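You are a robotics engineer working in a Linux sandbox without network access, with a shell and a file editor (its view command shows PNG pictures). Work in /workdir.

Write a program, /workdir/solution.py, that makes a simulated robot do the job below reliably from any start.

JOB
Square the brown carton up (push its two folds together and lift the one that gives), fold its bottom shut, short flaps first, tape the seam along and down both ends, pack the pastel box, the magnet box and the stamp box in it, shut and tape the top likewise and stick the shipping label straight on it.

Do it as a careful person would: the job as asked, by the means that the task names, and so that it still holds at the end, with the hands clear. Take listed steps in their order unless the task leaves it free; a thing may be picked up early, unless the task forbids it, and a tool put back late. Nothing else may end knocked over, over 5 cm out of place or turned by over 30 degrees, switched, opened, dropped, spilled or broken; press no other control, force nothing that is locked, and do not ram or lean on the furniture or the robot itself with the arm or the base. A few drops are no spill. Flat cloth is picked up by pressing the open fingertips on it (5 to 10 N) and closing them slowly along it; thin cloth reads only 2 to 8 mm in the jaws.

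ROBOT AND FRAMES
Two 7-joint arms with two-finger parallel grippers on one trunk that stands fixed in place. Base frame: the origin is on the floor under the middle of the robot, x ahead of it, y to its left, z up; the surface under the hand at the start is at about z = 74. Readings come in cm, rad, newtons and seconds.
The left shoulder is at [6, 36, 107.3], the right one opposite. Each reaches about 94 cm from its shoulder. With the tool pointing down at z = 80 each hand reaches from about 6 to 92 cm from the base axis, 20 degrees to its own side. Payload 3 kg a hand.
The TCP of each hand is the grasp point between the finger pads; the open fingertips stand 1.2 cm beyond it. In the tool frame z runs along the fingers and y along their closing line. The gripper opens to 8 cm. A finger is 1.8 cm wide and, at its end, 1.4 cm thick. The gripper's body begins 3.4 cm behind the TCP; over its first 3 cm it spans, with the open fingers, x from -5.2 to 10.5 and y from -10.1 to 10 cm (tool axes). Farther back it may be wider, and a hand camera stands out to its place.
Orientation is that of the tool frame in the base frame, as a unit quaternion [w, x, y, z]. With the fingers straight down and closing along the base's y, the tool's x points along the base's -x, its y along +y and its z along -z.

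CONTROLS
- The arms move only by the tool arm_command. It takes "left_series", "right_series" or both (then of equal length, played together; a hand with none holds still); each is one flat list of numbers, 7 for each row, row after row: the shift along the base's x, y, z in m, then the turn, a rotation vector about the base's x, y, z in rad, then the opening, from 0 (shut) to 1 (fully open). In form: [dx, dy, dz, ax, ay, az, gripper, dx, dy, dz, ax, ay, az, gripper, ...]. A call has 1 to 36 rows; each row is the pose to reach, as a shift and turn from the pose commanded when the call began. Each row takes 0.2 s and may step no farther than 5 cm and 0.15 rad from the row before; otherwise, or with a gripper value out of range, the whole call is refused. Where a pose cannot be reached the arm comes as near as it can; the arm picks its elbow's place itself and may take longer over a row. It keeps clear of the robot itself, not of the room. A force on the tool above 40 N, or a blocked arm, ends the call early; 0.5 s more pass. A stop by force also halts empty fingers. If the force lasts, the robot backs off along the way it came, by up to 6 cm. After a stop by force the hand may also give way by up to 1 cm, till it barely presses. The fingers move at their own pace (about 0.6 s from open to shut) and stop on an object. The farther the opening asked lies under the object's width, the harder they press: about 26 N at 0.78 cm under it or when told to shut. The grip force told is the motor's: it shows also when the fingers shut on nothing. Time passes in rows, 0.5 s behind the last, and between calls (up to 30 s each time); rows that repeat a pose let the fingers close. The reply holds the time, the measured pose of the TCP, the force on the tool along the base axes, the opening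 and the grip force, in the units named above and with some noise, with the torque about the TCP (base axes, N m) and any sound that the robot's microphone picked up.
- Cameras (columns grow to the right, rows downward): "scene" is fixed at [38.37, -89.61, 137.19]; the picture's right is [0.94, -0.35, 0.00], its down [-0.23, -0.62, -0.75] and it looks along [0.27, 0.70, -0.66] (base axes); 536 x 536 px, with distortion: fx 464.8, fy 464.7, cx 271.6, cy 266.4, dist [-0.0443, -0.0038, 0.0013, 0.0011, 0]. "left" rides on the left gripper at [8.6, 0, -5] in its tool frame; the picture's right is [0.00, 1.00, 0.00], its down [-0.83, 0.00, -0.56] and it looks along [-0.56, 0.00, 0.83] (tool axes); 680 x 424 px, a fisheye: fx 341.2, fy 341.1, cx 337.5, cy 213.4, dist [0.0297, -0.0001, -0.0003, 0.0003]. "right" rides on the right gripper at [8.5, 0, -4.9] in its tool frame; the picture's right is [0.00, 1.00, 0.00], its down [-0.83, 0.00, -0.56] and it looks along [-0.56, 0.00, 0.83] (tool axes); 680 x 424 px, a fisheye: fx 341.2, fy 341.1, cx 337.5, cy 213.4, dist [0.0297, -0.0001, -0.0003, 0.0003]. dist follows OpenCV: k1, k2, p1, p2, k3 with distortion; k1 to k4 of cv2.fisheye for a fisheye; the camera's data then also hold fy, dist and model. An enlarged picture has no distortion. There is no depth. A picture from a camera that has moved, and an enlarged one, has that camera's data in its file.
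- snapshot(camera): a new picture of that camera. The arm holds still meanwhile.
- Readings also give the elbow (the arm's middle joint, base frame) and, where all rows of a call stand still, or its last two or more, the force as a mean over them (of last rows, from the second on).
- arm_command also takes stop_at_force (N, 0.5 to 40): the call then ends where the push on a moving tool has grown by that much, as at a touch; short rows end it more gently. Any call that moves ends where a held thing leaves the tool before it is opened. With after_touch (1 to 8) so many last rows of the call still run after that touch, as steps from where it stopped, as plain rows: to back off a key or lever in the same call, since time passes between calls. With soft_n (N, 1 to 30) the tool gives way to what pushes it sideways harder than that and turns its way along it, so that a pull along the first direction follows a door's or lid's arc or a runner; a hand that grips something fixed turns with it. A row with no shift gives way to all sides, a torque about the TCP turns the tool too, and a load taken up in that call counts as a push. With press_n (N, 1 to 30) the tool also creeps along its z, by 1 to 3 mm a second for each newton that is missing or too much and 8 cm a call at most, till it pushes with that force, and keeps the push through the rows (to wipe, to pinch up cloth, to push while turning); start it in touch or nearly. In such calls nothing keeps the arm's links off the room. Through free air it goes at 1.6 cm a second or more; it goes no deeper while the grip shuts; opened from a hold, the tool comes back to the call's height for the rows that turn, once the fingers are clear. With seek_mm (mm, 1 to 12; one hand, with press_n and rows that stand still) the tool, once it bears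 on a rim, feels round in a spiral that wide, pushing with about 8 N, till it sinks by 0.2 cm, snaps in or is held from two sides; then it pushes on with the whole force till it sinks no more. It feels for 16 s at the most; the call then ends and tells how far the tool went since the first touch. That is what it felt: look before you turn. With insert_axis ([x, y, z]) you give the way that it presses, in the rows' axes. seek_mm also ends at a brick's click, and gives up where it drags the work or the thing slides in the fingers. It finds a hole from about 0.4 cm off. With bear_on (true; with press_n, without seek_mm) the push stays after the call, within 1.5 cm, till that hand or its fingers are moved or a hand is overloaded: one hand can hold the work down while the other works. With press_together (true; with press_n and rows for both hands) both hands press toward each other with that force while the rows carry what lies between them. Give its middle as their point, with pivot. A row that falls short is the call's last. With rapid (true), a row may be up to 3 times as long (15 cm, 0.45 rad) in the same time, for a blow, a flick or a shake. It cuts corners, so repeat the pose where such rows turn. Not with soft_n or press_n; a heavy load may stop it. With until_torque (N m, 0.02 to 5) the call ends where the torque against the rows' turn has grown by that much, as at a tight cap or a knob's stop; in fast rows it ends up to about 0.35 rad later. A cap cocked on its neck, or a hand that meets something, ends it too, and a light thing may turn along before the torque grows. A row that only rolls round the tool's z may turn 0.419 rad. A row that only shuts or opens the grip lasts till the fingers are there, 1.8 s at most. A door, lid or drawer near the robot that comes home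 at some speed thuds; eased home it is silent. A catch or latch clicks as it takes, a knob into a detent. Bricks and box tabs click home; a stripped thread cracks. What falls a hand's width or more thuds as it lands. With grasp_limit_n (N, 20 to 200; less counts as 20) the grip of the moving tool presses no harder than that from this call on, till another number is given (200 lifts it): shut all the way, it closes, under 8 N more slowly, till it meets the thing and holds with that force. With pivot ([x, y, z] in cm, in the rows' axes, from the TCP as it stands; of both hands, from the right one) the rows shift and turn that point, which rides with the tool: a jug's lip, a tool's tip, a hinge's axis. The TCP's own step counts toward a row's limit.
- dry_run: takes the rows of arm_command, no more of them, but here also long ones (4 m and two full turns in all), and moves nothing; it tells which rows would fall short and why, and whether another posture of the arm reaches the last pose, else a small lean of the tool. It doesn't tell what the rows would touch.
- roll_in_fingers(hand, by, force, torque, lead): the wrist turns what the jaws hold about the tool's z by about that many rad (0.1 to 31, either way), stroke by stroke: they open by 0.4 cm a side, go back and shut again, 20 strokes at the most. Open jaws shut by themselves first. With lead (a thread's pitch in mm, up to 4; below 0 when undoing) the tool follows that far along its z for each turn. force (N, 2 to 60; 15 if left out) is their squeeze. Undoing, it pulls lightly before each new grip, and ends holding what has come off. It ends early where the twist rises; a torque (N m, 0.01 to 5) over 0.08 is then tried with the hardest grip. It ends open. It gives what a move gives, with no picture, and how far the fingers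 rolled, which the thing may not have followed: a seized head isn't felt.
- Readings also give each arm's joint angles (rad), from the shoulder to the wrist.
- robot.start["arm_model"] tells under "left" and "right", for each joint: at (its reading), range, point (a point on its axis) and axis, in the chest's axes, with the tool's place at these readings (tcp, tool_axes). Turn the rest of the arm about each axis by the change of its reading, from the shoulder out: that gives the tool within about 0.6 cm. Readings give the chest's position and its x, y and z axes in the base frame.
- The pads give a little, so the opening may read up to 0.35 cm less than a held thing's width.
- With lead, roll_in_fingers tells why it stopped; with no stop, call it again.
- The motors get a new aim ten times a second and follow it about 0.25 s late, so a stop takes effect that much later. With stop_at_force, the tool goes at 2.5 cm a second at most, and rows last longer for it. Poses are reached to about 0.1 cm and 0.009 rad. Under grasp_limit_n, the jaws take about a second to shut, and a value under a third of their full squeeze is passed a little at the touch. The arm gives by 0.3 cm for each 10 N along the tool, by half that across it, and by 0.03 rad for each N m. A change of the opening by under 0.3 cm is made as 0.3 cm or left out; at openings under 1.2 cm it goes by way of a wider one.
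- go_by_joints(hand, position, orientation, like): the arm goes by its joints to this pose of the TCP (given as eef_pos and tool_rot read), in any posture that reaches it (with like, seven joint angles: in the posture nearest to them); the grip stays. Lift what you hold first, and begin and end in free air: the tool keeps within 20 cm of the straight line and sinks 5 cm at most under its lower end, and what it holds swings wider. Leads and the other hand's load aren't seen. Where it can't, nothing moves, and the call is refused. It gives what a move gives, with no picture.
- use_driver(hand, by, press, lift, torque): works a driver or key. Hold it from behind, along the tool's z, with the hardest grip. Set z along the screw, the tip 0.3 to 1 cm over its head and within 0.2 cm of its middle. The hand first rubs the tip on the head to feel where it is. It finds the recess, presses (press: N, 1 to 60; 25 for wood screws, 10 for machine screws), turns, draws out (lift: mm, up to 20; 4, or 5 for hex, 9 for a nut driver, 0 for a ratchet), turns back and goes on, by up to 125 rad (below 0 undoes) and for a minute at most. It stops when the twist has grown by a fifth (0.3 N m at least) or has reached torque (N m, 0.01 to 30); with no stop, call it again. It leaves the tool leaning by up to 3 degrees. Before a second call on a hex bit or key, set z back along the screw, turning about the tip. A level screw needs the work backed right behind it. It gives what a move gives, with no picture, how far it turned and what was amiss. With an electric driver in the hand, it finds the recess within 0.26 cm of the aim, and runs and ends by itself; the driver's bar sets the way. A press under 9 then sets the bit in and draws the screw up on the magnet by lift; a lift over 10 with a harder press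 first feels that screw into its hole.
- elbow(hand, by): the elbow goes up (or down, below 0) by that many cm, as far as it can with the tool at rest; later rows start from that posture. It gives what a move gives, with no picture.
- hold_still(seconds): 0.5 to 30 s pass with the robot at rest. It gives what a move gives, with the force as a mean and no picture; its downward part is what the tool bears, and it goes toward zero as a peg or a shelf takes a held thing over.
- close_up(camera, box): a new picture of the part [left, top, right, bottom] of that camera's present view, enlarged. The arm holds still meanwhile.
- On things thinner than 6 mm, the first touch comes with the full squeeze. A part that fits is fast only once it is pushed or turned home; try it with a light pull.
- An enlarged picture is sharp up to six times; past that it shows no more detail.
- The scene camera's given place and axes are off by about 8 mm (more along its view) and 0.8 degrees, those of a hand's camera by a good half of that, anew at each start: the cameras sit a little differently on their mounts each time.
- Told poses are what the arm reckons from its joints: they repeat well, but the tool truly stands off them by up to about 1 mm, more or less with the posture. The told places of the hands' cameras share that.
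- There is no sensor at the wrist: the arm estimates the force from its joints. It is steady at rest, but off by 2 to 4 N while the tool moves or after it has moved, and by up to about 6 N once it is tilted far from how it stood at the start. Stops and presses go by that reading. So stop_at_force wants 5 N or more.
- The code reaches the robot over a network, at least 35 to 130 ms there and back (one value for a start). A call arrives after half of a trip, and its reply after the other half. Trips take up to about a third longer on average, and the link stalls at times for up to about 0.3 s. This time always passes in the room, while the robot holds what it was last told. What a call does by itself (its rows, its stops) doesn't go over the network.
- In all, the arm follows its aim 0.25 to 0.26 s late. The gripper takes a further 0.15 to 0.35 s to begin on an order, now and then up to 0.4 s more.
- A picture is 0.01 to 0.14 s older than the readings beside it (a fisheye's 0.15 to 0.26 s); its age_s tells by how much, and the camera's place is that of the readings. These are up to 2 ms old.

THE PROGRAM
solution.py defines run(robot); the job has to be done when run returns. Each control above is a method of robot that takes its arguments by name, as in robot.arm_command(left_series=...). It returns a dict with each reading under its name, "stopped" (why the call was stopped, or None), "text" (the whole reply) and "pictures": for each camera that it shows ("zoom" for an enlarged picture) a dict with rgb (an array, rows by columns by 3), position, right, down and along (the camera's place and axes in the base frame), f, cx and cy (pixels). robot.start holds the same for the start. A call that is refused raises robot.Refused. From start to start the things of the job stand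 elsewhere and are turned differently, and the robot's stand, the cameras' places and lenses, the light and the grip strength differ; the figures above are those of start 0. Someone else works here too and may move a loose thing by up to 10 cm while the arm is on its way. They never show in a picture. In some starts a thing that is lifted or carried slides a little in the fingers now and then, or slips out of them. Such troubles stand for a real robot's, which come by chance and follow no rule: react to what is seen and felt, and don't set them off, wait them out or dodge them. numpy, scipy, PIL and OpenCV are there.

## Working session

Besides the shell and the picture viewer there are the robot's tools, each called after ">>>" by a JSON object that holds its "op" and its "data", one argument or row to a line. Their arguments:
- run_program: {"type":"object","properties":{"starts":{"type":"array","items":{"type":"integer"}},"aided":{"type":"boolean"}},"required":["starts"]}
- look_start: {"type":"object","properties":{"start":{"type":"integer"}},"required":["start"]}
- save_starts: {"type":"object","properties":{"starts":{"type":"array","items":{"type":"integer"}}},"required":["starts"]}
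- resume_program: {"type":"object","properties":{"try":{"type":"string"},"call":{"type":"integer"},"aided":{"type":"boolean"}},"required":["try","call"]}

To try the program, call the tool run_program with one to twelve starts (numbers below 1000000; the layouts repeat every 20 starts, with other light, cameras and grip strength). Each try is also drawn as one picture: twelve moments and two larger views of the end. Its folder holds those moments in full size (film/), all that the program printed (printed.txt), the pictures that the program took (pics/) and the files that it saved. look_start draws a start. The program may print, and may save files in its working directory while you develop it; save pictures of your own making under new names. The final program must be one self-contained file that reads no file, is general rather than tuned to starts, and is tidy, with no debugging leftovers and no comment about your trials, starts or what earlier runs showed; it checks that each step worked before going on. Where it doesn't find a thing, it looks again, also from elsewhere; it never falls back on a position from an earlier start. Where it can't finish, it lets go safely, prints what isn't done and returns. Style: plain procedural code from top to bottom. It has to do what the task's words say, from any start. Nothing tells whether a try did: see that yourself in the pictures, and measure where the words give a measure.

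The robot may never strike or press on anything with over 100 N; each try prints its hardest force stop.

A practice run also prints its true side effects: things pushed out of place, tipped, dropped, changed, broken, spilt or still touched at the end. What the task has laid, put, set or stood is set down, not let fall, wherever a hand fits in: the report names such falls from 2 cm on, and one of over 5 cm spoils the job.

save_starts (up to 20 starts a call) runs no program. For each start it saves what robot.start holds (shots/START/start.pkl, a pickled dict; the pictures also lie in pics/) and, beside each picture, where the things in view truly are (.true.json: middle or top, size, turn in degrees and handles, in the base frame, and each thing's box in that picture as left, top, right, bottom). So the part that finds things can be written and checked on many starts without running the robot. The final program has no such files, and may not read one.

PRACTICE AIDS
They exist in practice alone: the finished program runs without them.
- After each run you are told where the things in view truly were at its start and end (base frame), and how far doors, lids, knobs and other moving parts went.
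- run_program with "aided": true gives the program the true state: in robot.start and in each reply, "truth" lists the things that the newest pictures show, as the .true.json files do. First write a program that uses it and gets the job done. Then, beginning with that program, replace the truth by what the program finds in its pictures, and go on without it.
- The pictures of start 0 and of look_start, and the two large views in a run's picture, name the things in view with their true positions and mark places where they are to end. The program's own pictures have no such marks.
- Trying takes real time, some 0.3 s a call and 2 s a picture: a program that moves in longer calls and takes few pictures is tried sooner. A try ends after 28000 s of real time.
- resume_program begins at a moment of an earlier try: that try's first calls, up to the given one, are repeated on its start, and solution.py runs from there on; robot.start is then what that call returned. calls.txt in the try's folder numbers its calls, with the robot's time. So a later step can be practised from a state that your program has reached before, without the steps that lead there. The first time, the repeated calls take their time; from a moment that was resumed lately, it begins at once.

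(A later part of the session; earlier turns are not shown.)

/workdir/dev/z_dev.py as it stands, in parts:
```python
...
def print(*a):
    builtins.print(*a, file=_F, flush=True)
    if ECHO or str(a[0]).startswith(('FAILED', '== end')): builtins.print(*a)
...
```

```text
truly, at the start (base frame, cm): brown carton middle [45.4, -12.0, 74.2], turned -110.0 degrees; pastel box middle [35.2, 10.2, 75.3], turned -95.0 degrees; brown carton inside top [41.2, -10.5, 81.8], turned -110.0 degrees; magnet box middle [46.0, 6.9, 75.6], turned -137.0 degrees; stamp box middle [68.7, 3.5, 75.8], turned -47.0 degrees; shipping label middle [59.5, 16.8, 81.5], turned -89.0 degrees; label feeder middle [62.1, 16.8, 77.7], turned -89.0 degrees; brown carton back top flap middle [48.7, -29.1, 75.1], turned to 0.0 degrees (shut 90.0, open 0.0); brown carton right top flap middle [47.2, -32.3, 74.4], turned to -0.0 degrees (shut 90.0, open 0.0); brown carton back wall middle [40.4, -26.1, 75.1], turned to 178.0 degrees (shut 90.0, open 0.0); brown carton front top flap middle [53.7, -15.0, 74.2], turned to 0.0 degrees (shut 90.0, open 0.0); brown carton right wall middle [39.2, -29.5, 74.4], turned to 2.0 degrees (shut 90.0, open 0.0); brown carton left top flap middle [54.6, -11.5, 74.8], turned to 0.0 degrees (shut 90.0, open 0.0); carton leaflet middle [79.7, -33.1, 87.3], turned -96.0 degrees; brown carton left wall middle [46.6, -8.7, 74.8], turned to 2.0 degrees (shut 90.0, open 0.0); brown carton back bottom flap middle [32.0, -23.2, 75.1], turned to 0.0 degrees (shut 90.0, open 0.0)
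truly, at the end (base frame, cm): brown carton middle [54.1, -15.2, 79.2], turned 0.0 degrees; shipping label middle [54.4, -19.7, 84.5], turned -88.0 degrees; brown carton back top flap middle [54.7, -26.8, 84.3], turned to 90.2 degrees (shut 90.0, open 0.0); brown carton front top flap middle [54.1, -19.1, 84.3], turned to 90.4 degrees (shut 90.0, open 0.0); brown carton back wall middle [54.7, -30.6, 79.2], turned to 92.2 degrees (shut 90.0, open 0.0); brown carton left top flap middle [47.0, -22.8, 83.6], turned to 94.7 degrees (shut 90.0, open 0.0); red tape gun middle [48.2, -55.4, 76.9], turned 11.0 degrees; brown carton right top flap middle [61.8, -23.0, 83.5], turned to 95.6 degrees (shut 90.0, open 0.0); brown carton left wall middle [43.2, -23.0, 79.2], turned to 87.8 degrees (shut 90.0, open 0.0); label feeder middle [62.1, 16.8, 77.7], turned -89.0 degrees; brown carton right wall middle [65.6, -22.9, 79.2], turned to 87.8 degrees (shut 90.0, open 0.0); carton leaflet middle [79.7, -33.1, 87.3], turned -96.0 degrees
truly, parts that move: brown carton back top flap turns from 90 (shut) to 0 (open) degrees: 0 at the start, -122.6 to 90.5 on the way, 90.2 at the end; brown carton right top flap turns from 90 (shut) to 0 (open) degrees: -0 at the start, -35.3 to 161 on the way, 95.6 at the end; brown carton back wall turns from 90 (shut) to 0 (open) degrees: 178 at the start, 71 to 178 on the way, 92.2 at the end; brown carton front top flap turns from 90 (shut) to 0 (open) degrees: 0 at the start, -125.3 to 90.5 on the way, 90.4 at the end; brown carton right wall turns from 90 (shut) to 0 (open) degrees: 2 at the start, 2 to 109 on the way, 87.8 at the end; brown carton left top flap turns from 90 (shut) to 0 (open) degrees: 0 at the start, -36.6 to 159.6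 on the way, 94.7 at the end; brown carton left wall turns from 90 (shut) to 0 (open) degrees: 2 at the start, 2 to 109 on the way, 87.8 at the end; brown carton back bottom flap turns from 90 (shut) to 0 (open) degrees: 0 at the start, -2 to 90.5 on the way, 90 at the end
The carton is packed, taped and labelled.

start 608: the program ran to its end; ended at 1040 s after 649 calls; force stops 0; side effects: none; picture: runs/102_start608/film.png
truly, at the start (base frame, cm): brown carton middle [66.4, -23.8, 74.2], turned -80.0 degrees; pastel box middle [49.0, -0.8, 75.3], turned -114.0 degrees; brown carton inside top [62.0, -24.5, 81.8], turned -80.0 degrees; magnet box middle [82.3, -2.8, 75.6], turned -77.0 degrees; stamp box middle [66.1, -5.0, 75.8], turned -25.0 degrees; shipping label middle [68.6, 13.4, 81.5], turned -100.0 degrees; brown carton front bottom flap middle [57.6, -25.3, 74.2], turned to 0.0 degrees (shut 90.0, open 0.0); brown carton left bottom flap middle [57.4, -21.8, 74.8], turned to 0.0 degrees (shut 90.0, open 0.0); brown carton back bottom flap middle [60.2, -40.1, 75.1], turned to 0.0 degrees (shut 90.0, open 0.0); label feeder middle [71.1, 13.0, 77.7], turned -100.0 degrees; brown carton right bottom flap middle [61.2, -43.5, 74.4], turned to -0.0 degrees (shut 90.0, open 0.0); brown carton left wall middle [65.7, -20.3, 74.8], turned to 2.0 degrees (shut 90.0, open 0.0); brown carton back wall middle [69.0, -38.5, 75.1], turned to 178.0 degrees (shut 90.0, open 0.0); brown carton right wall middle [69.6, -42.0, 74.4], turned to 2.0 degrees (shut 90.0, open 0.0); brown carton left top flap middle [74.1, -18.8, 74.8], turned to 0.0 degrees (shut 90.0, open 0.0); brown carton front top flap middle [75.1, -22.2, 74.2], turned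 to 0.0 degrees (shut 90.0, open 0.0)
truly, at the end (base frame, cm): brown carton middle [55.6, -16.5, 79.2], turned 0.0 degrees; shipping label middle [55.6, -21.0, 84.5], turned -89.0 degrees; brown carton front top flap middle [55.6, -20.3, 84.3], turned to 90.5 degrees (shut 90.0, open 0.0); brown carton back top flap middle [56.3, -28.0, 84.3], turned to 90.2 degrees (shut 90.0, open 0.0); brown carton back wall middle [56.3, -31.8, 79.2], turned to 92.5 degrees (shut 90.0, open 0.0); brown carton left top flap middle [48.5, -24.0, 83.3], turned to 99.0 degrees (shut 90.0, open 0.0); brown carton right top flap middle [63.3, -24.3, 83.7], turned to 93.8 degrees (shut 90.0, open 0.0); brown carton left wall middle [44.8, -24.2, 79.2], turned to 87.5 degrees (shut 90.0, open 0.0); red tape gun middle [63.1, -60.8, 76.9], turned 9.0 degrees; brown carton right wall middle [67.1, -24.1, 79.2], turned to 87.5 degrees (shut 90.0, open 0.0); label feeder middle [71.1, 13.0, 77.7], turned -100.0 degrees
truly, parts that move: brown carton front bottom flap turns from 90 (shut) to 0 (open) degrees: 0 at the start, -0.2 to 90.5 on the way, 90 at the end; brown carton left bottom flap turns from 90 (shut) to 0 (open) degrees: 0 at the start, -0.2 to 160.7 on the way, 91.8 at the end; brown carton back bottom flap turns from 90 (shut) to 0 (open) degrees: 0 at the start, -2 to 90.5 on the way, 90 at the end; brown carton right bottom flap turns from 90 (shut) to 0 (open) degrees: -0 at the start, -0.4 to 164 on the way, 93.7 at the end; brown carton left wall turns from 90 (shut) to 0 (open) degrees: 2 at the start, 2 to 108.4 on the way, 87.5 at the end; brown carton back wall turns from 90 (shut) to 0 (open) degrees: 178 at the start, 71.6 to 178 on the way, 92.5 at the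 end; brown carton right wall turns from 90 (shut) to 0 (open) degrees: 2 at the start, 2 to 108.4 on the way, 87.5 at the end; brown carton left top flap turns from 90 (shut) to 0 (open) degrees: 0 at the start, -37.1 to 166.9 on the way, 99 at the end
The carton is packed, taped and labelled.

start 609: the program ran to its end; ended at 1126 s after 693 calls; force stops 0; side effects: none; picture: runs/102_start609/film.png
truly, at the start (base frame, cm): brown carton middle [48.6, -16.7, 74.2], turned -102.0 degrees; pastel box middle [40.9, 2.9, 75.3], turned 172.0 degrees; brown carton inside top [44.2, -15.7, 81.8], turned -102.0 degrees; magnet box middle [41.7, 13.3, 75.6], turned 80.0 degrees; stamp box middle [52.5, 6.2, 75.8], turned -83.0 degrees; shipping label middle [63.8, 10.7, 81.5], turned -97.0 degrees; brown carton back top flap middle [54.1, -33.2, 75.1], turned to 0.0 degrees (shut 90.0, open 0.0); brown carton back wall middle [45.4, -31.3, 75.1], turned to 178.0 degrees (shut 90.0, open 0.0); brown carton front top flap middle [57.3, -18.5, 74.2], turned to 0.0 degrees (shut 90.0, open 0.0); carton leaflet middle [79.9, -29.4, 87.3], turned -99.0 degrees; brown carton left top flap middle [57.6, -15.0, 74.8], turned to 0.0 degrees (shut 90.0, open 0.0); brown carton back bottom flap middle [36.8, -29.5, 75.1], turned to 0.0 degrees (shut 90.0, open 0.0); brown carton left wall middle [49.3, -13.2, 74.8], turned to 2.0 degrees (shut 90.0, open 0.0); red tape gun middle [47.9, -55.6, 76.9], turned 10.0 degrees; label feeder middle [66.4, 10.4, 77.7], turned -97.0 degrees; brown carton front bottom flap middle [39.9, -14.8, 74.2], turned to 0.0 degrees (shut 90.0, open 0.0)
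truly, at the end (base frame, cm): brown carton middle [54.5, -15.7, 79.2], turned 0.0 degrees; shipping label middle [54.5, -20.1, 84.5], turned -90.0 degrees; brown carton front top flap middle [54.5, -19.5, 84.3], turned to 90.5 degrees (shut 90.0, open 0.0); brown carton back top flap middle [54.8, -27.2, 84.3], turned to 90.3 degrees (shut 90.0, open 0.0); brown carton back wall middle [54.8, -31.0, 79.2], turned to 91.2 degrees (shut 90.0, open 0.0); brown carton left top flap middle [47.2, -23.3, 83.5], turned to 95.5 degrees (shut 90.0, open 0.0); red tape gun middle [48.0, -55.6, 76.9], turned 10.0 degrees; brown carton right top flap middle [62.0, -23.4, 83.6], turned to 94.9 degrees (shut 90.0, open 0.0); label feeder middle [66.3, 10.4, 77.7], turned -97.0 degrees; brown carton left wall middle [43.4, -23.4, 79.2], turned to 88.8 degrees (shut 90.0, open 0.0); brown carton right wall middle [65.8, -23.3, 79.2], turned to 88.8 degrees (shut 90.0, open 0.0); carton leaflet middle [79.9, -29.4, 87.3], turned -99.0 degrees
truly, parts that move: brown carton back top flap turns from 90 (shut) to 0 (open) degrees: 0 at the start, -124.1 to 90.6 on the way, 90.3 at the end; brown carton back wall turns from 90 (shut) to 0 (open) degrees: 178 at the start, 71.3 to 178 on the way, 91.2 at the end; brown carton front top flap turns from 90 (shut) to 0 (open) degrees: 0 at the start, -124 to 90.6 on the way, 90.5 at the end; brown carton left top flap turns from 90 (shut) to 0 (open) degrees: 0 at the start, -37.2 to 161.2 on the way, 95.5 at the end; brown carton back bottom flap turns from 90 (shut) to 0 (open) degrees: 0 at the start, -2.1 to 90.6 on the way, 90 at the end; brown carton left wall turns from 90 (shut) to 0 (open) degrees: 2 at the start, 2 to 108.7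 on the way, 88.8 at the end; brown carton front bottom flap turns from 90 (shut) to 0 (open) degrees: 0 at the start, -0.1 to 90.5 on the way, 90 at the end; brown carton left bottom flap turns from 90 (shut) to 0 (open) degrees: 0 at the start, 0 to 158.5 on the way, 90.7 at the end
The carton is packed, taped and labelled.

start 610: the program ran to its end; ended at 1222 s after 758 calls; force stops 0; side effects: none; picture: runs/102_start610/film.png
truly, at the start (base frame, cm): brown carton middle [58.3, -29.0, 74.2], turned -91.0 degrees; pastel box middle [49.4, 5.3, 75.3], turned 70.0 degrees; brown carton inside top [53.8, -28.9, 81.8], turned -91.0 degrees; magnet box middle [69.8, -8.0, 75.6], turned -27.0 degrees; stamp box middle [51.1, -11.0, 75.8], turned -20.0 degrees; shipping label middle [64.3, 4.0, 81.5], turned -84.0 degrees; label feeder middle [66.9, 4.2, 77.7], turned -84.0 degrees; brown carton back bottom flap middle [49.2, -43.9, 75.1], turned to 0.0 degrees (shut 90.0, open 0.0); brown carton front bottom flap middle [49.4, -28.9, 74.2], turned to 0.0 degrees (shut 90.0, open 0.0); brown carton right bottom flap middle [49.6, -47.4, 74.4], turned to -0.0 degrees (shut 90.0, open 0.0); brown carton left bottom flap middle [49.8, -25.4, 74.8], turned to 0.0 degrees (shut 90.0, open 0.0); brown carton back wall middle [58.1, -44.0, 75.1], turned to 178.0 degrees (shut 90.0, open 0.0); brown carton right wall middle [58.1, -47.5, 74.4], turned to 2.0 degrees (shut 90.0, open 0.0); brown carton left wall middle [58.3, -25.5, 74.8], turned to 2.0 degrees (shut 90.0, open 0.0); brown carton back top flap middle [67.0, -44.1, 75.1], turned to 0.0 degrees (shut 90.0, open 0.0); brown carton right top flap middle [66.6, -47.6, 74.4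], turned to -0.0 degrees (shut 90.0, open 0.0)
truly, at the end (base frame, cm): brown carton middle [56.0, -16.2, 79.2], turned 0.0 degrees; shipping label middle [56.2, -20.5, 84.5], turned -88.0 degrees; brown carton front top flap middle [56.0, -20.0, 84.3], turned to 90.5 degrees (shut 90.0, open 0.0); brown carton back top flap middle [56.4, -27.7, 84.3], turned to 90.2 degrees (shut 90.0, open 0.0); brown carton back wall middle [56.4, -31.6, 79.2], turned to 91.7 degrees (shut 90.0, open 0.0); brown carton left top flap middle [48.8, -23.8, 83.6], turned to 95.4 degrees (shut 90.0, open 0.0); brown carton right top flap middle [63.6, -24.0, 83.6], turned to 94.2 degrees (shut 90.0, open 0.0); label feeder middle [66.8, 4.2, 77.7], turned -84.0 degrees; brown carton left wall middle [45.0, -23.9, 79.2], turned to 88.3 degrees (shut 90.0, open 0.0); red tape gun middle [58.4, -65.6, 76.9], turned 10.0 degrees; brown carton front bottom flap middle [56.0, -20.0, 74.2], turned to 90.0 degrees (shut 90.0, open 0.0); brown carton right wall middle [67.4, -23.9, 79.2], turned to 88.3 degrees (shut 90.0, open 0.0)
truly, parts that move: brown carton back bottom flap turns from 90 (shut) to 0 (open) degrees: 0 at the start, -1.8 to 90.6 on the way, 90 at the end; brown carton front bottom flap turns from 90 (shut) to 0 (open) degrees: 0 at the start, -0.1 to 90.5 on the way, 90 at the end; brown carton right bottom flap turns from 90 (shut) to 0 (open) degrees: -0 at the start, -0.9 to 162 on the way, 92.5 at the end; brown carton left bottom flap turns from 90 (shut) to 0 (open) degrees: 0 at the start, -1 to 159.8 on the way, 91.4 at the end; brown carton back wall turns from 90 (shut) to 0 (open) degrees: 178 at the start, 71.2 to 178 on the way, 91.7 at the end; brown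 carton right wall turns from 90 (shut) to 0 (open) degrees: 2 at the start, 2 to 108.8 on the way, 88.3 at the end; brown carton left wall turns from 90 (shut) to 0 (open) degrees: 2 at the start, 2 to 108.8 on the way, 88.3 at the end; brown carton back top flap turns from 90 (shut) to 0 (open) degrees: 0 at the start, -122.8 to 90.5 on the way, 90.2 at the end
The carton is packed, taped and labelled.

start 612: the program ran to its end; ended at 1050 s after 662 calls; force stops 0; side effects: none; picture: runs/102_start612/film.png
truly, at the start (base frame, cm): brown carton middle [45.2, -21.1, 74.2], turned -91.0 degrees; pastel box middle [35.9, 8.7, 75.3], turned -78.0 degrees; brown carton inside top [40.8, -21.0, 81.8], turned -91.0 degrees; magnet box middle [46.0, -1.3, 75.6], turned 80.0 degrees; stamp box middle [59.0, -2.4, 75.8], turned 85.0 degrees; shipping label middle [51.2, 12.8, 81.5], turned -90.0 degrees; label feeder middle [53.8, 12.8, 77.7], turned -90.0 degrees; brown carton back wall middle [44.9, -36.1, 75.1], turned to 178.0 degrees (shut 90.0, open 0.0); brown carton back bottom flap middle [36.1, -35.9, 75.1], turned to 0.0 degrees (shut 90.0, open 0.0); brown carton right wall middle [44.9, -39.6, 74.4], turned to 2.0 degrees (shut 90.0, open 0.0); brown carton right bottom flap middle [36.4, -39.4, 74.4], turned to -0.0 degrees (shut 90.0, open 0.0); brown carton back top flap middle [53.8, -36.3, 75.1], turned to 0.0 degrees (shut 90.0, open 0.0); brown carton right top flap middle [53.4, -39.8, 74.4], turned to -0.0 degrees (shut 90.0, open 0.0); brown carton front bottom flap middle [36.4, -20.9, 74.2], turned to 0.0 degrees (shut 90.0, open 0.0); brown carton left wall middle [45.3, -17.6, 74.8], turned to 2.0 degrees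 (shut 90.0, open 0.0); brown carton left bottom flap middle [36.8, -17.4, 74.8], turned to 0.0 degrees (shut 90.0, open 0.0)
truly, at the end (base frame, cm): brown carton middle [49.6, -17.7, 79.2], turned -2.0 degrees; shipping label middle [49.8, -22.2, 84.5], turned -92.0 degrees; brown carton front top flap middle [49.5, -21.6, 84.3], turned to 90.4 degrees (shut 90.0, open 0.0); brown carton back top flap middle [49.9, -29.3, 84.3], turned to 90.2 degrees (shut 90.0, open 0.0); brown carton back wall middle [49.7, -33.1, 79.2], turned to 92.5 degrees (shut 90.0, open 0.0); brown carton left top flap middle [42.3, -25.0, 83.6], turned to 94.7 degrees (shut 90.0, open 0.0); brown carton right top flap middle [57.0, -25.8, 83.6], turned to 94.7 degrees (shut 90.0, open 0.0); red tape gun middle [48.2, -60.4, 76.9], turned 10.0 degrees; label feeder middle [53.8, 12.8, 77.7], turned -90.0 degrees; brown carton left wall middle [38.5, -25.0, 79.2], turned to 87.5 degrees (shut 90.0, open 0.0); brown carton right wall middle [60.9, -25.8, 79.2], turned to 87.5 degrees (shut 90.0, open 0.0); carton leaflet middle [76.5, -24.3, 87.3], turned -90.0 degrees
truly, parts that move: brown carton back wall turns from 90 (shut) to 0 (open) degrees: 178 at the start, 70.8 to 178 on the way, 92.5 at the end; brown carton back bottom flap turns from 90 (shut) to 0 (open) degrees: 0 at the start, -2 to 90.5 on the way, 90 at the end; brown carton right wall turns from 90 (shut) to 0 (open) degrees: 2 at the start, 2 to 109.2 on the way, 87.5 at the end; brown carton right bottom flap turns from 90 (shut) to 0 (open) degrees: -0 at the start, -1.4 to 162 on the way, 92.6 at the end; brown carton back top flap turns from 90 (shut) to 0 (open) degrees: 0 at the start, -123.8 to 90.5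 on the way, 90.2 at the end; brown carton right top flap turns from 90 (shut) to 0 (open) degrees: -0 at the start, -35.8 to 160.3 on the way, 94.7 at the end; brown carton front bottom flap turns from 90 (shut) to 0 (open) degrees: 0 at the start, -0.1 to 90.4 on the way, 90 at the end; brown carton left wall turns from 90 (shut) to 0 (open) degrees: 2 at the start, 2 to 109.2 on the way, 87.5 at the end
The carton is packed, taped and labelled.

start 615: the program ran to its end; ended at 1119 s after 707 calls; force stops 0; side effects: none; picture: runs/102_start615/film.png
truly, at the start (base frame, cm): brown carton middle [54.5, -10.6, 74.2], turned -96.0 degrees; pastel box middle [48.2, 6.3, 75.3], turned 16.0 degrees; brown carton inside top [50.1, -10.1, 81.8], turned -96.0 degrees; magnet box middle [45.4, 15.9, 75.6], turned 89.0 degrees; stamp box middle [36.0, 3.7, 75.8], turned 16.0 degrees; shipping label middle [66.5, 16.9, 81.5], turned -75.0 degrees; brown carton back top flap middle [61.7, -26.4, 75.1], turned to 0.0 degrees (shut 90.0, open 0.0); brown carton back wall middle [52.9, -25.5, 75.1], turned to 178.0 degrees (shut 90.0, open 0.0); brown carton back bottom flap middle [44.1, -24.5, 75.1], turned to 0.0 degrees (shut 90.0, open 0.0); red tape gun middle [52.9, -50.6, 76.9], turned 10.0 degrees; label feeder middle [69.0, 17.5, 77.7], turned -75.0 degrees; brown carton front top flap middle [63.3, -11.5, 74.2], turned to 0.0 degrees (shut 90.0, open 0.0); brown carton left top flap middle [63.3, -8.0, 74.8], turned to 0.0 degrees (shut 90.0, open 0.0); brown carton left wall middle [54.9, -7.1, 74.8], turned to 2.0 degrees (shut 90.0, open 0.0); brown carton front bottom flap middle [45.7, -9.6, 74.2], turned to 0.0 degrees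 (shut 90.0, open 0.0); carton leaflet middle [88.8, -12.5, 87.3], turned -89.0 degrees
truly, at the end (base frame, cm): brown carton middle [58.0, -15.4, 79.2], turned 0.0 degrees; shipping label middle [58.2, -19.8, 84.5], turned -89.0 degrees; brown carton front top flap middle [58.0, -19.2, 84.3], turned to 90.5 degrees (shut 90.0, open 0.0); brown carton back top flap middle [58.4, -26.9, 84.3], turned to 90.4 degrees (shut 90.0, open 0.0); red tape gun middle [53.6, -50.5, 76.9], turned 11.0 degrees; brown carton back wall middle [58.4, -30.7, 79.2], turned to 91.1 degrees (shut 90.0, open 0.0); brown carton left top flap middle [50.8, -23.0, 83.5], turned to 95.6 degrees (shut 90.0, open 0.0); brown carton right top flap middle [65.6, -23.1, 83.5], turned to 95.9 degrees (shut 90.0, open 0.0); brown carton left wall middle [47.0, -23.1, 79.2], turned to 88.9 degrees (shut 90.0, open 0.0); brown carton right wall middle [69.4, -23.0, 79.2], turned to 88.9 degrees (shut 90.0, open 0.0); label feeder middle [69.0, 17.5, 77.7], turned -75.0 degrees; carton leaflet middle [88.8, -12.5, 87.3], turned -89.0 degrees
truly, parts that move: brown carton back top flap turns from 90 (shut) to 0 (open) degrees: 0 at the start, -122.3 to 90.6 on the way, 90.4 at the end; brown carton back wall turns from 90 (shut) to 0 (open) degrees: 178 at the start, 71.2 to 178 on the way, 91.1 at the end; brown carton back bottom flap turns from 90 (shut) to 0 (open) degrees: 0 at the start, -1.9 to 90.7 on the way, 90 at the end; brown carton front top flap turns from 90 (shut) to 0 (open) degrees: 0 at the start, -124.2 to 90.6 on the way, 90.5 at the end; brown carton left top flap turns from 90 (shut) to 0 (open) degrees: 0 at the start, -36.9 to 161.3 on the way, 95.6 at the end; brown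 carton left wall turns from 90 (shut) to 0 (open) degrees: 2 at the start, 2 to 108.8 on the way, 88.9 at the end; brown carton front bottom flap turns from 90 (shut) to 0 (open) degrees: 0 at the start, -0.1 to 90.7 on the way, 90 at the end; brown carton left bottom flap turns from 90 (shut) to 0 (open) degrees: 0 at the start, -0.4 to 161.2 on the way, 92.3 at the end
The carton is packed, taped and labelled.

start 616: the program ran to its end; ended at 1141 s after 711 calls; force stops 0; side effects: none; picture: runs/102_start616/film.png
truly, at the start (base frame, cm): brown carton middle [42.2, -21.8, 74.2], turned -7.0 degrees; pastel box middle [36.4, 0.9, 75.3], turned -51.0 degrees; brown carton inside top [41.6, -26.3, 81.8], turned -7.0 degrees; magnet box middle [47.5, 17.6, 75.6], turned 38.0 degrees; stamp box middle [50.7, 4.5, 75.8], turned -24.0 degrees; shipping label middle [60.1, 10.9, 81.5], turned -96.0 degrees; brown carton back bottom flap middle [56.0, -32.5, 75.1], turned to 0.0 degrees (shut 90.0, open 0.0); brown carton back wall middle [57.1, -23.7, 75.1], turned to 178.0 degrees (shut 90.0, open 0.0); brown carton front bottom flap middle [41.1, -30.7, 74.2], turned to 0.0 degrees (shut 90.0, open 0.0); brown carton left bottom flap middle [37.6, -29.8, 74.8], turned to 0.0 degrees (shut 90.0, open 0.0); label feeder middle [62.7, 10.6, 77.7], turned -96.0 degrees; brown carton left wall middle [38.7, -21.4, 74.8], turned to 2.0 degrees (shut 90.0, open 0.0); red tape gun middle [47.9, -55.6, 76.9], turned 10.0 degrees; brown carton back top flap middle [58.2, -14.9, 75.1], turned to 0.0 degrees (shut 90.0, open 0.0); carton leaflet middle [77.9, -30.9, 87.3], turned -95.0 degrees; brown carton right top flap middle [61.6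, -15.7, 74.4], turned to -0.0 degrees (shut 90.0, open 0.0)
truly, at the end (base frame, cm): brown carton middle [52.1, -15.8, 79.2], turned 0.0 degrees; shipping label middle [52.1, -20.3, 84.5], turned -89.0 degrees; brown carton front top flap middle [52.1, -19.6, 84.3], turned to 90.6 degrees (shut 90.0, open 0.0); brown carton back top flap middle [52.2, -27.3, 84.3], turned to 90.4 degrees (shut 90.0, open 0.0); brown carton back wall middle [52.3, -31.1, 79.2], turned to 90.7 degrees (shut 90.0, open 0.0); brown carton left top flap middle [44.8, -23.4, 83.5], turned to 95.5 degrees (shut 90.0, open 0.0); red tape gun middle [48.2, -55.5, 76.9], turned 11.0 degrees; brown carton right top flap middle [59.5, -23.5, 83.5], turned to 96.0 degrees (shut 90.0, open 0.0); label feeder middle [62.7, 10.6, 77.7], turned -96.0 degrees; brown carton left wall middle [41.0, -23.5, 79.2], turned to 89.3 degrees (shut 90.0, open 0.0); brown carton right wall middle [63.3, -23.4, 79.2], turned to 89.3 degrees (shut 90.0, open 0.0); carton leaflet middle [81.8, -31.5, 87.3], turned -88.0 degrees
truly, parts that move: brown carton back bottom flap turns from 90 (shut) to 0 (open) degrees: 0 at the start, -1.9 to 90.7 on the way, 90 at the end; brown carton back wall turns from 90 (shut) to 0 (open) degrees: 178 at the start, 71.3 to 178 on the way, 90.7 at the end; brown carton front bottom flap turns from 90 (shut) to 0 (open) degrees: 0 at the start, 0 to 90.6 on the way, 90 at the end; brown carton left bottom flap turns from 90 (shut) to 0 (open) degrees: 0 at the start, -1.3 to 160.6 on the way, 91.9 at the end; brown carton left wall turns from 90 (shut) to 0 (open) degrees: 2 at the start, 2 to 108.7 on the way, 89.3 at the end; brown carton back top flap turns from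 90 (shut) to 0 (open) degrees: 0 at the start, -122.8 to 90.7 on the way, 90.4 at the end; brown carton right top flap turns from 90 (shut) to 0 (open) degrees: -0 at the start, -36.3 to 161.8 on the way, 96 at the end; brown carton front top flap turns from 90 (shut) to 0 (open) degrees: 0 at the start, -125.1 to 90.7 on the way, 90.6 at the end
The carton is packed, taped and labelled.

start 617: the program ran to its end; ended at 1265 s after 786 calls; force stops 1, the hardest at 40 N; side effects: none; picture: runs/102_start617/film.png
truly, at the start (base frame, cm): brown carton middle [61.3, -25.1, 74.2], turned -91.0 degrees; pastel box middle [60.7, 10.1, 75.3], turned -90.0 degrees; brown carton inside top [56.8, -25.0, 81.8], turned -91.0 degrees; magnet box middle [57.4, -4.8, 75.6], turned 146.0 degrees; stamp box middle [67.8, -2.8, 75.8], turned -30.0 degrees; shipping label middle [69.3, 10.1, 81.5], turned -79.0 degrees; label feeder middle [71.8, 10.6, 77.7], turned -79.0 degrees; brown carton back wall middle [61.1, -40.0, 75.1], turned to 178.0 degrees (shut 90.0, open 0.0); brown carton back bottom flap middle [52.2, -40.0, 75.1], turned to 0.0 degrees (shut 90.0, open 0.0); brown carton front bottom flap middle [52.4, -25.0, 74.2], turned to 0.0 degrees (shut 90.0, open 0.0); brown carton left wall middle [61.3, -21.5, 74.8], turned to 2.0 degrees (shut 90.0, open 0.0); brown carton left bottom flap middle [52.8, -21.5, 74.8], turned to 0.0 degrees (shut 90.0, open 0.0); brown carton back top flap middle [70.0, -40.1, 75.1], turned to 0.0 degrees (shut 90.0, open 0.0); brown carton front top flap middle [70.1, -25.1, 74.2], turned to 0.0 degrees (shut 90.0, open 0.0); brown carton left top flap middle [69.8, -21.6, 74.8], turned to 0.0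 degrees (shut 90.0, open 0.0); red tape gun middle [67.9, -65.6, 76.9], turned 10.0 degrees
truly, at the end (base frame, cm): brown carton middle [61.0, -15.2, 79.2], turned 0.0 degrees; shipping label middle [61.0, -19.2, 84.5], turned -89.0 degrees; brown carton back top flap middle [61.4, -26.7, 84.3], turned to 90.4 degrees (shut 90.0, open 0.0); brown carton front top flap middle [61.0, -19.0, 84.3], turned to 90.5 degrees (shut 90.0, open 0.0); brown carton back wall middle [61.4, -30.6, 79.2], turned to 91.3 degrees (shut 90.0, open 0.0); brown carton left top flap middle [53.8, -22.8, 83.6], turned to 94.7 degrees (shut 90.0, open 0.0); brown carton right top flap middle [68.6, -22.9, 83.5], turned to 96.7 degrees (shut 90.0, open 0.0); label feeder middle [71.8, 10.6, 77.7], turned -79.0 degrees; brown carton left wall middle [50.0, -22.9, 79.2], turned to 88.7 degrees (shut 90.0, open 0.0); brown carton right wall middle [72.4, -22.8, 79.2], turned to 88.7 degrees (shut 90.0, open 0.0); red tape gun middle [67.6, -65.1, 76.9], turned 9.0 degrees
truly, parts that move: brown carton back wall turns from 90 (shut) to 0 (open) degrees: 178 at the start, 71.4 to 178 on the way, 91.3 at the end; brown carton back bottom flap turns from 90 (shut) to 0 (open) degrees: 0 at the start, -2 to 90.6 on the way, 90 at the end; brown carton front bottom flap turns from 90 (shut) to 0 (open) degrees: 0 at the start, -0.3 to 90.6 on the way, 90 at the end; brown carton left wall turns from 90 (shut) to 0 (open) degrees: 2 at the start, 2 to 108.6 on the way, 88.7 at the end; brown carton left bottom flap turns from 90 (shut) to 0 (open) degrees: 0 at the start, -1.4 to 160.6 on the way, 92 at the end; brown carton back top flap turns from 90 (shut) to 0 (open) degrees: 0 at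 the start, -123 to 90.6 on the way, 90.4 at the end; brown carton front top flap turns from 90 (shut) to 0 (open) degrees: 0 at the start, -124.5 to 90.6 on the way, 90.5 at the end; brown carton left top flap turns from 90 (shut) to 0 (open) degrees: 0 at the start, -36.3 to 159.8 on the way, 94.7 at the end
The carton is packed, taped and labelled.

start 618: the program ran to its end; ended at 1084 s after 678 calls; force stops 1, the hardest at 40 N; side effects: none; picture: runs/102_start618/film.png
truly, at the start (base frame, cm): brown carton middle [51.7, -7.2, 74.2], turned -95.0 degrees; pastel box middle [47.6, 14.7, 75.3], turned -78.0 degrees; brown carton inside top [47.2, -6.8, 81.8], turned -95.0 degrees; magnet box middle [58.7, 22.7, 75.6], turned 5.0 degrees; stamp box middle [68.0, 6.3, 75.8], turned 104.0 degrees; shipping label middle [72.7, 21.8, 81.5], turned -55.0 degrees; label feeder middle [74.8, 23.3, 77.7], turned -55.0 degrees; brown carton back wall middle [50.4, -22.1, 75.1], turned to 178.0 degrees (shut 90.0, open 0.0); brown carton back top flap middle [59.3, -22.9, 75.1], turned to 0.0 degrees (shut 90.0, open 0.0); brown carton back bottom flap middle [41.6, -21.4, 75.1], turned to 0.0 degrees (shut 90.0, open 0.0); red tape gun middle [57.9, -45.6, 76.9], turned 10.0 degrees; brown carton front top flap middle [60.5, -7.9, 74.2], turned to 0.0 degrees (shut 90.0, open 0.0); brown carton left wall middle [51.9, -3.7, 74.8], turned to 2.0 degrees (shut 90.0, open 0.0); brown carton left top flap middle [60.4, -4.4, 74.8], turned to 0.0 degrees (shut 90.0, open 0.0); brown carton front bottom flap middle [42.8, -6.5, 74.2], turned to 0.0 degrees (shut 90.0, open 0.0); brown carton left bottom flap middle [43.5, -3.0, 74.8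], turned to 0.0 degrees (shut 90.0, open 0.0)
truly, at the end (base frame, cm): brown carton middle [58.4, -14.6, 79.8], turned 0.0 degrees; shipping label middle [58.7, -19.1, 84.9], turned -90.0 degrees; brown carton front top flap middle [58.4, -18.6, 84.7], turned to 90.6 degrees (shut 90.0, open 0.0); brown carton back top flap middle [58.8, -26.3, 84.4], turned to 89.9 degrees (shut 90.0, open 0.0); red tape gun middle [57.9, -45.5, 76.9], turned 10.0 degrees; brown carton back wall middle [58.8, -29.9, 79.2], turned to 91.5 degrees (shut 90.0, open 0.0); brown carton left top flap middle [51.2, -22.3, 83.8], turned to 96.4 degrees (shut 90.0, open 0.0); brown carton right top flap middle [66.0, -22.5, 83.7], turned to 97.2 degrees (shut 90.0, open 0.0); brown carton left wall middle [47.4, -22.3, 79.5], turned to 88.5 degrees (shut 90.0, open 0.0); brown carton right wall middle [69.8, -22.3, 79.5], turned to 88.5 degrees (shut 90.0, open 0.0); label feeder middle [74.8, 23.3, 77.7], turned -55.0 degrees
truly, parts that move: brown carton back wall turns from 90 (shut) to 0 (open) degrees: 178 at the start, 71.2 to 178 on the way, 91.5 at the end; brown carton back top flap turns from 90 (shut) to 0 (open) degrees: 0 at the start, -129.6 to 90.6 on the way, 89.9 at the end; brown carton back bottom flap turns from 90 (shut) to 0 (open) degrees: 0 at the start, -2 to 90.5 on the way, 88 at the end; brown carton front top flap turns from 90 (shut) to 0 (open) degrees: 0 at the start, -126.4 to 90.6 on the way, 90.6 at the end; brown carton left wall turns from 90 (shut) to 0 (open) degrees: 2 at the start, 2 to 108.8 on the way, 88.5 at the end; brown carton left top flap turns from 90 (shut) to 0 (open) degrees: 0 at the start, -39.2 to 162.4 on the way, 96.4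 at the end; brown carton front bottom flap turns from 90 (shut) to 0 (open) degrees: 0 at the start, -0.1 to 90.5 on the way, 87.9 at the end; brown carton left bottom flap turns from 90 (shut) to 0 (open) degrees: 0 at the start, -0.5 to 160.9 on the way, 91.8 at the end
The carton is packed, taped and labelled.
```

View /workdir/runs/102_start618/film.png

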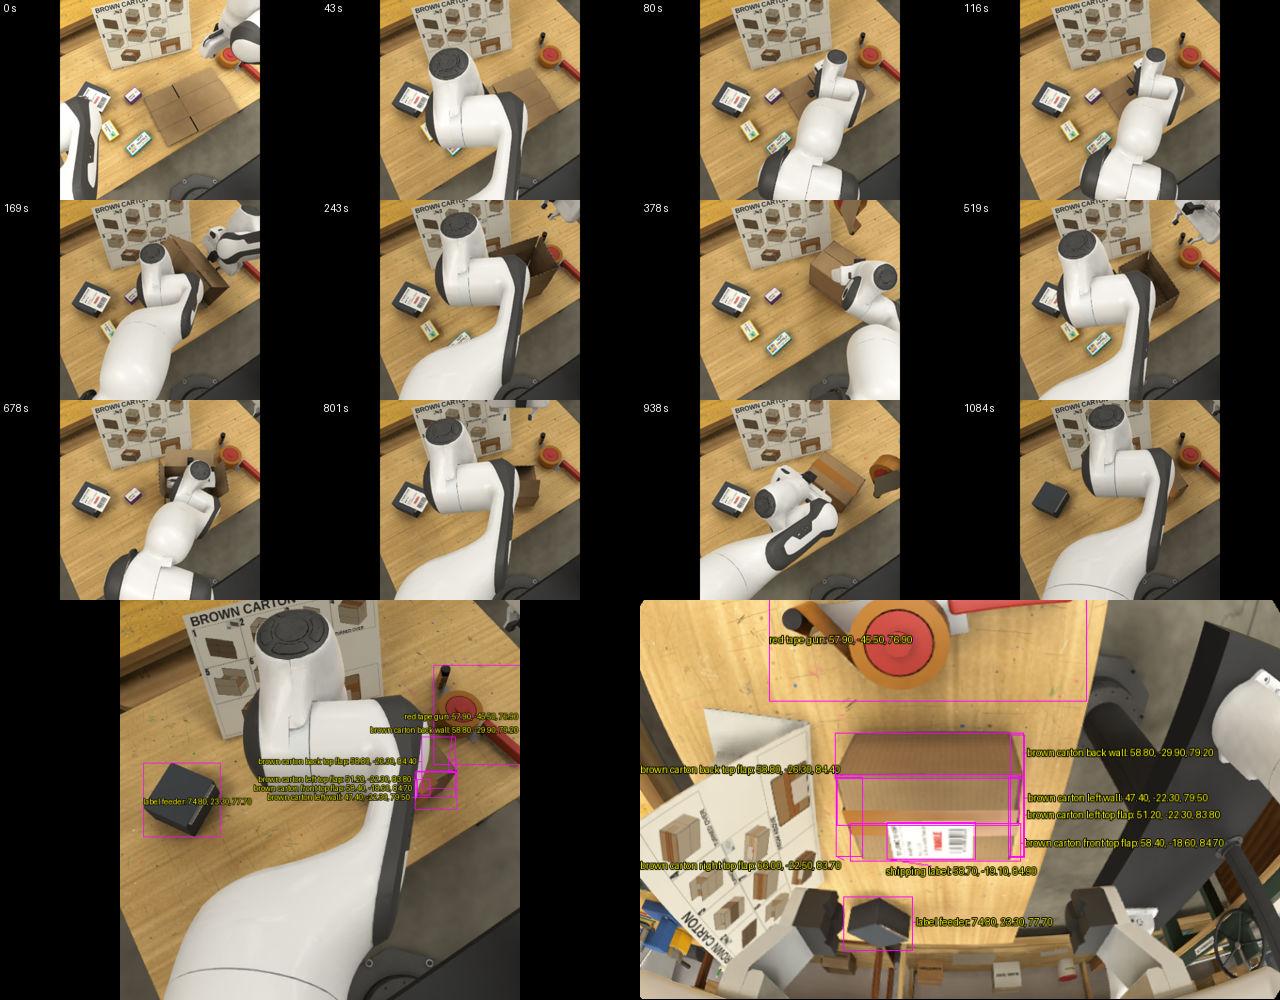

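```bash
cd /workdir; cp -r src src_bak_102; cmp solution.py dev/final_102.py && echo same; ls runs/102_start618/film; ls runs/102_start618/pics | grep png | tr '\n' ' '; echo; head -5 runs/102_start618/calls.txt; grep -n -i "stop\|force" runs/102_start618/calls.txt | head; sed -n '/^def take_box/,/^def fold_top/p' src/f_steps.py
```

```text
same
00_0s.png
01_43s.png
02_80s.png
03_116s.png
04_169s.png
05_243s.png
06_378s.png
07_519s.png
08_678s.png
09_801s.png
10_938s.png
11_1084s.png
000_left.png 000_right.png 000_scene.png 006_left.png 008_right.png 015_left.png 017_right.png 025_left.png 027_right.png 033_left.png 035_right.png 056_left.png 059_right.png 079_left.png 081_right.png 103_left.png 105_right.png 124_left.png 126_right.png 141_left.png 143_right.png 161_left.png 163_right.png 181_left.png 183_right.png 199_left.png 201_right.png 219_left.png 221_right.png 238_left.png 240_right.png 261_right.png 267_right.png 276_right.png 325_left.png 327_right.png 333_left.png 335_right.png 350_left.png 352_right.png 376_left.png 378_right.png 394_left.png 396_right.png 400_left.png 402_right.png 430_left.png 432_right.png 437_left.png 443_right.png 455_left.png 457_right.png 463_left.png 469_right.png 482_left.png 484_right.png 490_left.png 496_right.png 510_left.png 512_right.png 529_left.png 531_right.png 548_left.png 550_right.png 565_left.png 567_right.png 587_right.png 592_right.png 597_right.png 646_left.png 648_right.png 654_left.png 656_right.png 672_left.png 674_right.png 679_left.png 696_right.png 705_right.png 711_left.png 713_right.png 733_left.png 735_right.png 
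1 1.0 s arm_command
2 2.7 s arm_command
3 4.9 s arm_command
4 6.0 s hold_still
5 6.0 s snapshot
def take_box(name):
    """Looks at a box from close by and lifts it; tells whether it is in the fingers."""
    place, size = S['boxes'][name]
    carton = carton_blocks(site(*S['carton']), S['flaps'])
    way = box_grasp(name, place, carton)[1]
    hover({'left': [way[:2] + (8,)], 'right': home_ways(*(S['carton'][:2] - V(0, 5)))['right']})
    go('left', raised(way, 19)[:2])
    found = find_box([snap('left')], name, place)
    if found is None or np.hypot(*(found[0] - place)[:2]) > 2:
        return False
    S['boxes'][name] = found
    way = box_grasp(name, found[0], carton)[1]
    go('left', raised(way, 4))
    if go('left', way, stop_at_force=8):
        grip('left', 0)
        if np.abs(width('left') - size[1:] + 0.1).min() < 0.5 and shift('left', Z * 3, step=1):
            return True
    grip('left', way[2])
    S['caution'] += 0.5
    return False


def lower_box(p, R):
    """Lowers the left hand's box toward a pose till it rests."""
    go('left', (V(*p[:2], TABLE + 15.5), R), step=2.5)
    for _ in range(2):
        if width('left') > 2 and go('left', (p, R), step=1, stop_at_force=8):
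            return


def put_box(name):
    """Sets the held box down in the carton, in its middle if there is room, or else where it was."""
    size, source = S['boxes'][name][1], raised(aim('left'), -3.2)
    highest = source[0][2] + TOP_UP + 1 - (size[1] + size[2] - width('left'))
    place = find_standing([snap('right')], S['carton'], TOP_UP, S['flaps'])[0][:3]
    if np.hypot(*(place - S['carton'])[:2]) > 0.8 or abs(place[2] - S['carton'][2]) > 3:
        S['carton'] = place
    for p, R in [packing_way(site(*S['carton']), x)[:2] for x in (0, 6, -6)] + [source]:
        if width('left') > 2 and carry('left', p, R):
            lower_box(p, R)
            if pos('left')[2] < highest:
                break
    need(width('left') < 2 or pos('left')[2] < highest, 'the %s could not be carried' % name)
    grip('left', width('left') + 1.2)
    go('left', (V(*aim('left')[0][:2], CARRYING),), step=2.5)


def pack():
    for name in BOXES:
        for _ in range(8):
            if not draw_box_clear(name, S['flaps']) and take_box(name):
                put_box(name)
                B, _, S['flaps'] = look_at_carton(TOP_UP, S['flaps'])
                if shows_inside(S['pictures'], B, name):
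                    break
            look_for_box(name)
        else:
            raise Failed('the %s could not be packed' % name)
        del S['boxes'][name]
        S['caution'] = 1.7


def fold_top():
```

```bash
cd /workdir; cat > dev/sheet.py <<'EOF'
import glob,cv2,numpy as np
starts=[601,603,605,606,608,609,610,612,615,616,617,618]
ims=[]
for n in starts:
    im=cv2.imread(f'runs/102_start{n}/film.png')[600:1000,640:1280]
    f=sorted(glob.glob(f'runs/102_start{n}/pics/*_right.png'))[-1]
    im=cv2.imread(f)[40:340,140:540].copy()
    cv2.putText(im,str(n),(4,22),0,0.8,(255,0,255),2); ims.append(im)
cv2.imwrite('pics/end.png',np.vstack([np.hstack(ims[i:i+4]) for i in range(0,12,4)]))
for n in starts:
    fs=[f.split('/')[-1][:-4] for f in sorted(glob.glob(f'runs/102_start{n}/pics/*.png'))]
    print(n,' '.join(f.replace('_left','l').replace('_right','r') for f in fs[17:]))
EOF
python dev/sheet.py
```

```text
601 118l 120r 136l 139r 157l 160r 177l 179r 202r 207r 213r 262l 264r 271l 273r 288l 291r 315l 317r 334l 336r 342l 344r 360l 362r 390l 392r 397l 403r 415l 417r 423l 430r 444l 446r 452l 458r 471l 473r 490l 492r 508l 510r 526l 528r 550r 555r 560r 609l 611r 617l 619r 635l 637r 642l 659r 668r 674l 676r 705l 707r
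603 119l 121r 137l 139r 158l 160r 177l 179r 202r 208r 213r 262l 264r 271l 273r 289l 291r 315l 317r 334l 336r 343l 345r 363l 365r 383l 385r 402l 404r 431l 433r 440l 446r 459l 461r 467l 473r 486l 488r 494l 500r 513l 515r 532l 534r 549l 551r 567l 569r 590r 595r 600r 647l 649r 655l 657r 672l 674r 679l 697r 705r 711l 713r 743l 745r
605 111l 114r 133l 135r 153l 156r 172l 174r 192l 195r 211l 213r 236r 242r 247r 295l 297r 304l 306r 321l 323r 347l 349r 365l 367r 371l 373r 401l 403r 409l 415r 427l 429r 435l 442r 454l 456r 463l 469r 481l 484r 500l 502r 518l 520r 536l 538r 559r 564r 569r 616l 618r 624l 626r 641l 643r 649l 666r 675r 681l 683r 708l 710r
606 118l 120r 136l 138r 157l 159r 175l 177r 200r 206r 211r 263l 265r 272l 274r 289l 291r 315l 317r 333l 335r 339l 341r 369l 371r 376l 383r 395l 397r 402l 408r 421l 423r 429l 435r 449l 451r 468l 470r 486l 488r 504l 506r 527r 533r 538r 585l 588r 594l 596r 612l 614r 619l 637r 645r 651l 653r 679l 681r
608 119l 122r 138l 140r 159l 161r 178l 180r 203r 208r 214r 261l 263r 269l 271r 286l 288r 312l 314r 331l 333r 339l 341r 358l 360r 388l 390r 395l 401r 413l 415r 421l 428r 440l 442r 449l 455r 468l 470r 487l 489r 504l 506r 522l 524r 546r 551r 556r 606l 608r 615l 617r 633l 635r 640l 657r 666r 672l 674r 703l 705r
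609 121l 124r 138l 140r 158l 161r 179l 181r 197l 199r 217l 219r 236l 238r 256r 262r 267r 316l 318r 325l 327r 342l 344r 367l 370r 387l 389r 395l 397r 412l 414r 441l 443r 450l 456r 468l 470r 475l 481r 494l 496r 501l 507r 520l 522r 538l 541r 556l 558r 574l 576r 598r 603r 608r 654l 656r 662l 664r 679l 681r 686l 704r 712r 718l 720r 749l 751r
610 126l 128r 147l 149r 166l 168r 184l 186r 204l 206r 223l 225r 248r 253r 259r 307l 309r 316l 319r 334l 336r 359l 361r 377l 379r 386l 388r 405l 407r 424l 426r 440l 442r 470l 472r 477l 483r 491l 493r 500l 502r 509l 515r 527l 529r 535l 541r 554l 556r 562l 568r 581l 583r 600l 602r 617l 619r 635l 637r 659r 664r 669r 718l 720r 728l 730r 745l 747r 752l 770r 778r 784l 786r 817l 819r
612 117l 119r 137l 140r 156l 158r 177l 179r 195l 198r 221r 226r 232r 278l 280r 287l 289r 305l 307r 331l 333r 349l 351r 357l 359r 374l 376r 404l 406r 411l 417r 429l 431r 436l 442r 455l 457r 462l 469r 481l 483r 500l 502r 517l 519r 535l 537r 559r 565r 570r 619l 621r 628l 630r 646l 648r 654l 671r 679r 685l 687r 716l 718r
615 119l 121r 137l 139r 158l 160r 177l 179r 202r 208r 213r 265l 267r 274l 276r 291l 293r 317l 319r 336l 338r 344l 346r 367l 369r 396l 398r 405l 411r 420l 422r 429l 431r 450l 452r 459l 465r 477l 479r 484l 490r 503l 505r 511l 517r 530l 532r 549l 551r 567l 569r 585l 587r 608r 613r 618r 669l 671r 678l 680r 695l 697r 703l 720r 728r 735l 737r 763l 765r
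616 126l 128r 143l 145r 163l 165r 183l 185r 201l 203r 221l 223r 239l 241r 264r 269r 275r 327l 329r 335l 337r 353l 355r 379l 381r 397l 399r 405l 407r 423l 425r 452l 454r 461l 467r 479l 481r 487l 493r 506l 508r 514l 520r 533l 535r 551l 553r 569l 571r 586l 588r 609r 615r 620r 670l 672r 679l 681r 698l 700r 705l 722r 730r 736l 738r 767l 769r
617 117l 120r 139l 141r 158l 160r 183r 188r 194r 246l 248r 256l 258r 273l 275r 299l 301r 319l 321r 336l 338r 353l 355r 361l 363r 380l 382r 400l 402r 420l 422r 450l 452r 458l 464r 477l 479r 485l 491r 504l 506r 512l 523l 525r 543l 545r 563l 565r 582l 584r 591l 597r 610l 612r 628l 631r 647l 649r 665l 667r 688r 693r 699r 746l 748r 755l 757r 772l 774r 780l 797r 805r 811l 813r 844l 846r
618 124l 126r 141l 143r 161l 163r 181l 183r 199l 201r 219l 221r 238l 240r 261r 267r 276r 325l 327r 333l 335r 350l 352r 376l 378r 394l 396r 400l 402r 430l 432r 437l 443r 455l 457r 463l 469r 482l 484r 490l 496r 510l 512r 529l 531r 548l 550r 565l 567r 587r 592r 597r 646l 648r 654l 656r 672l 674r 679l 696r 705r 711l 713r 733l 735r
```

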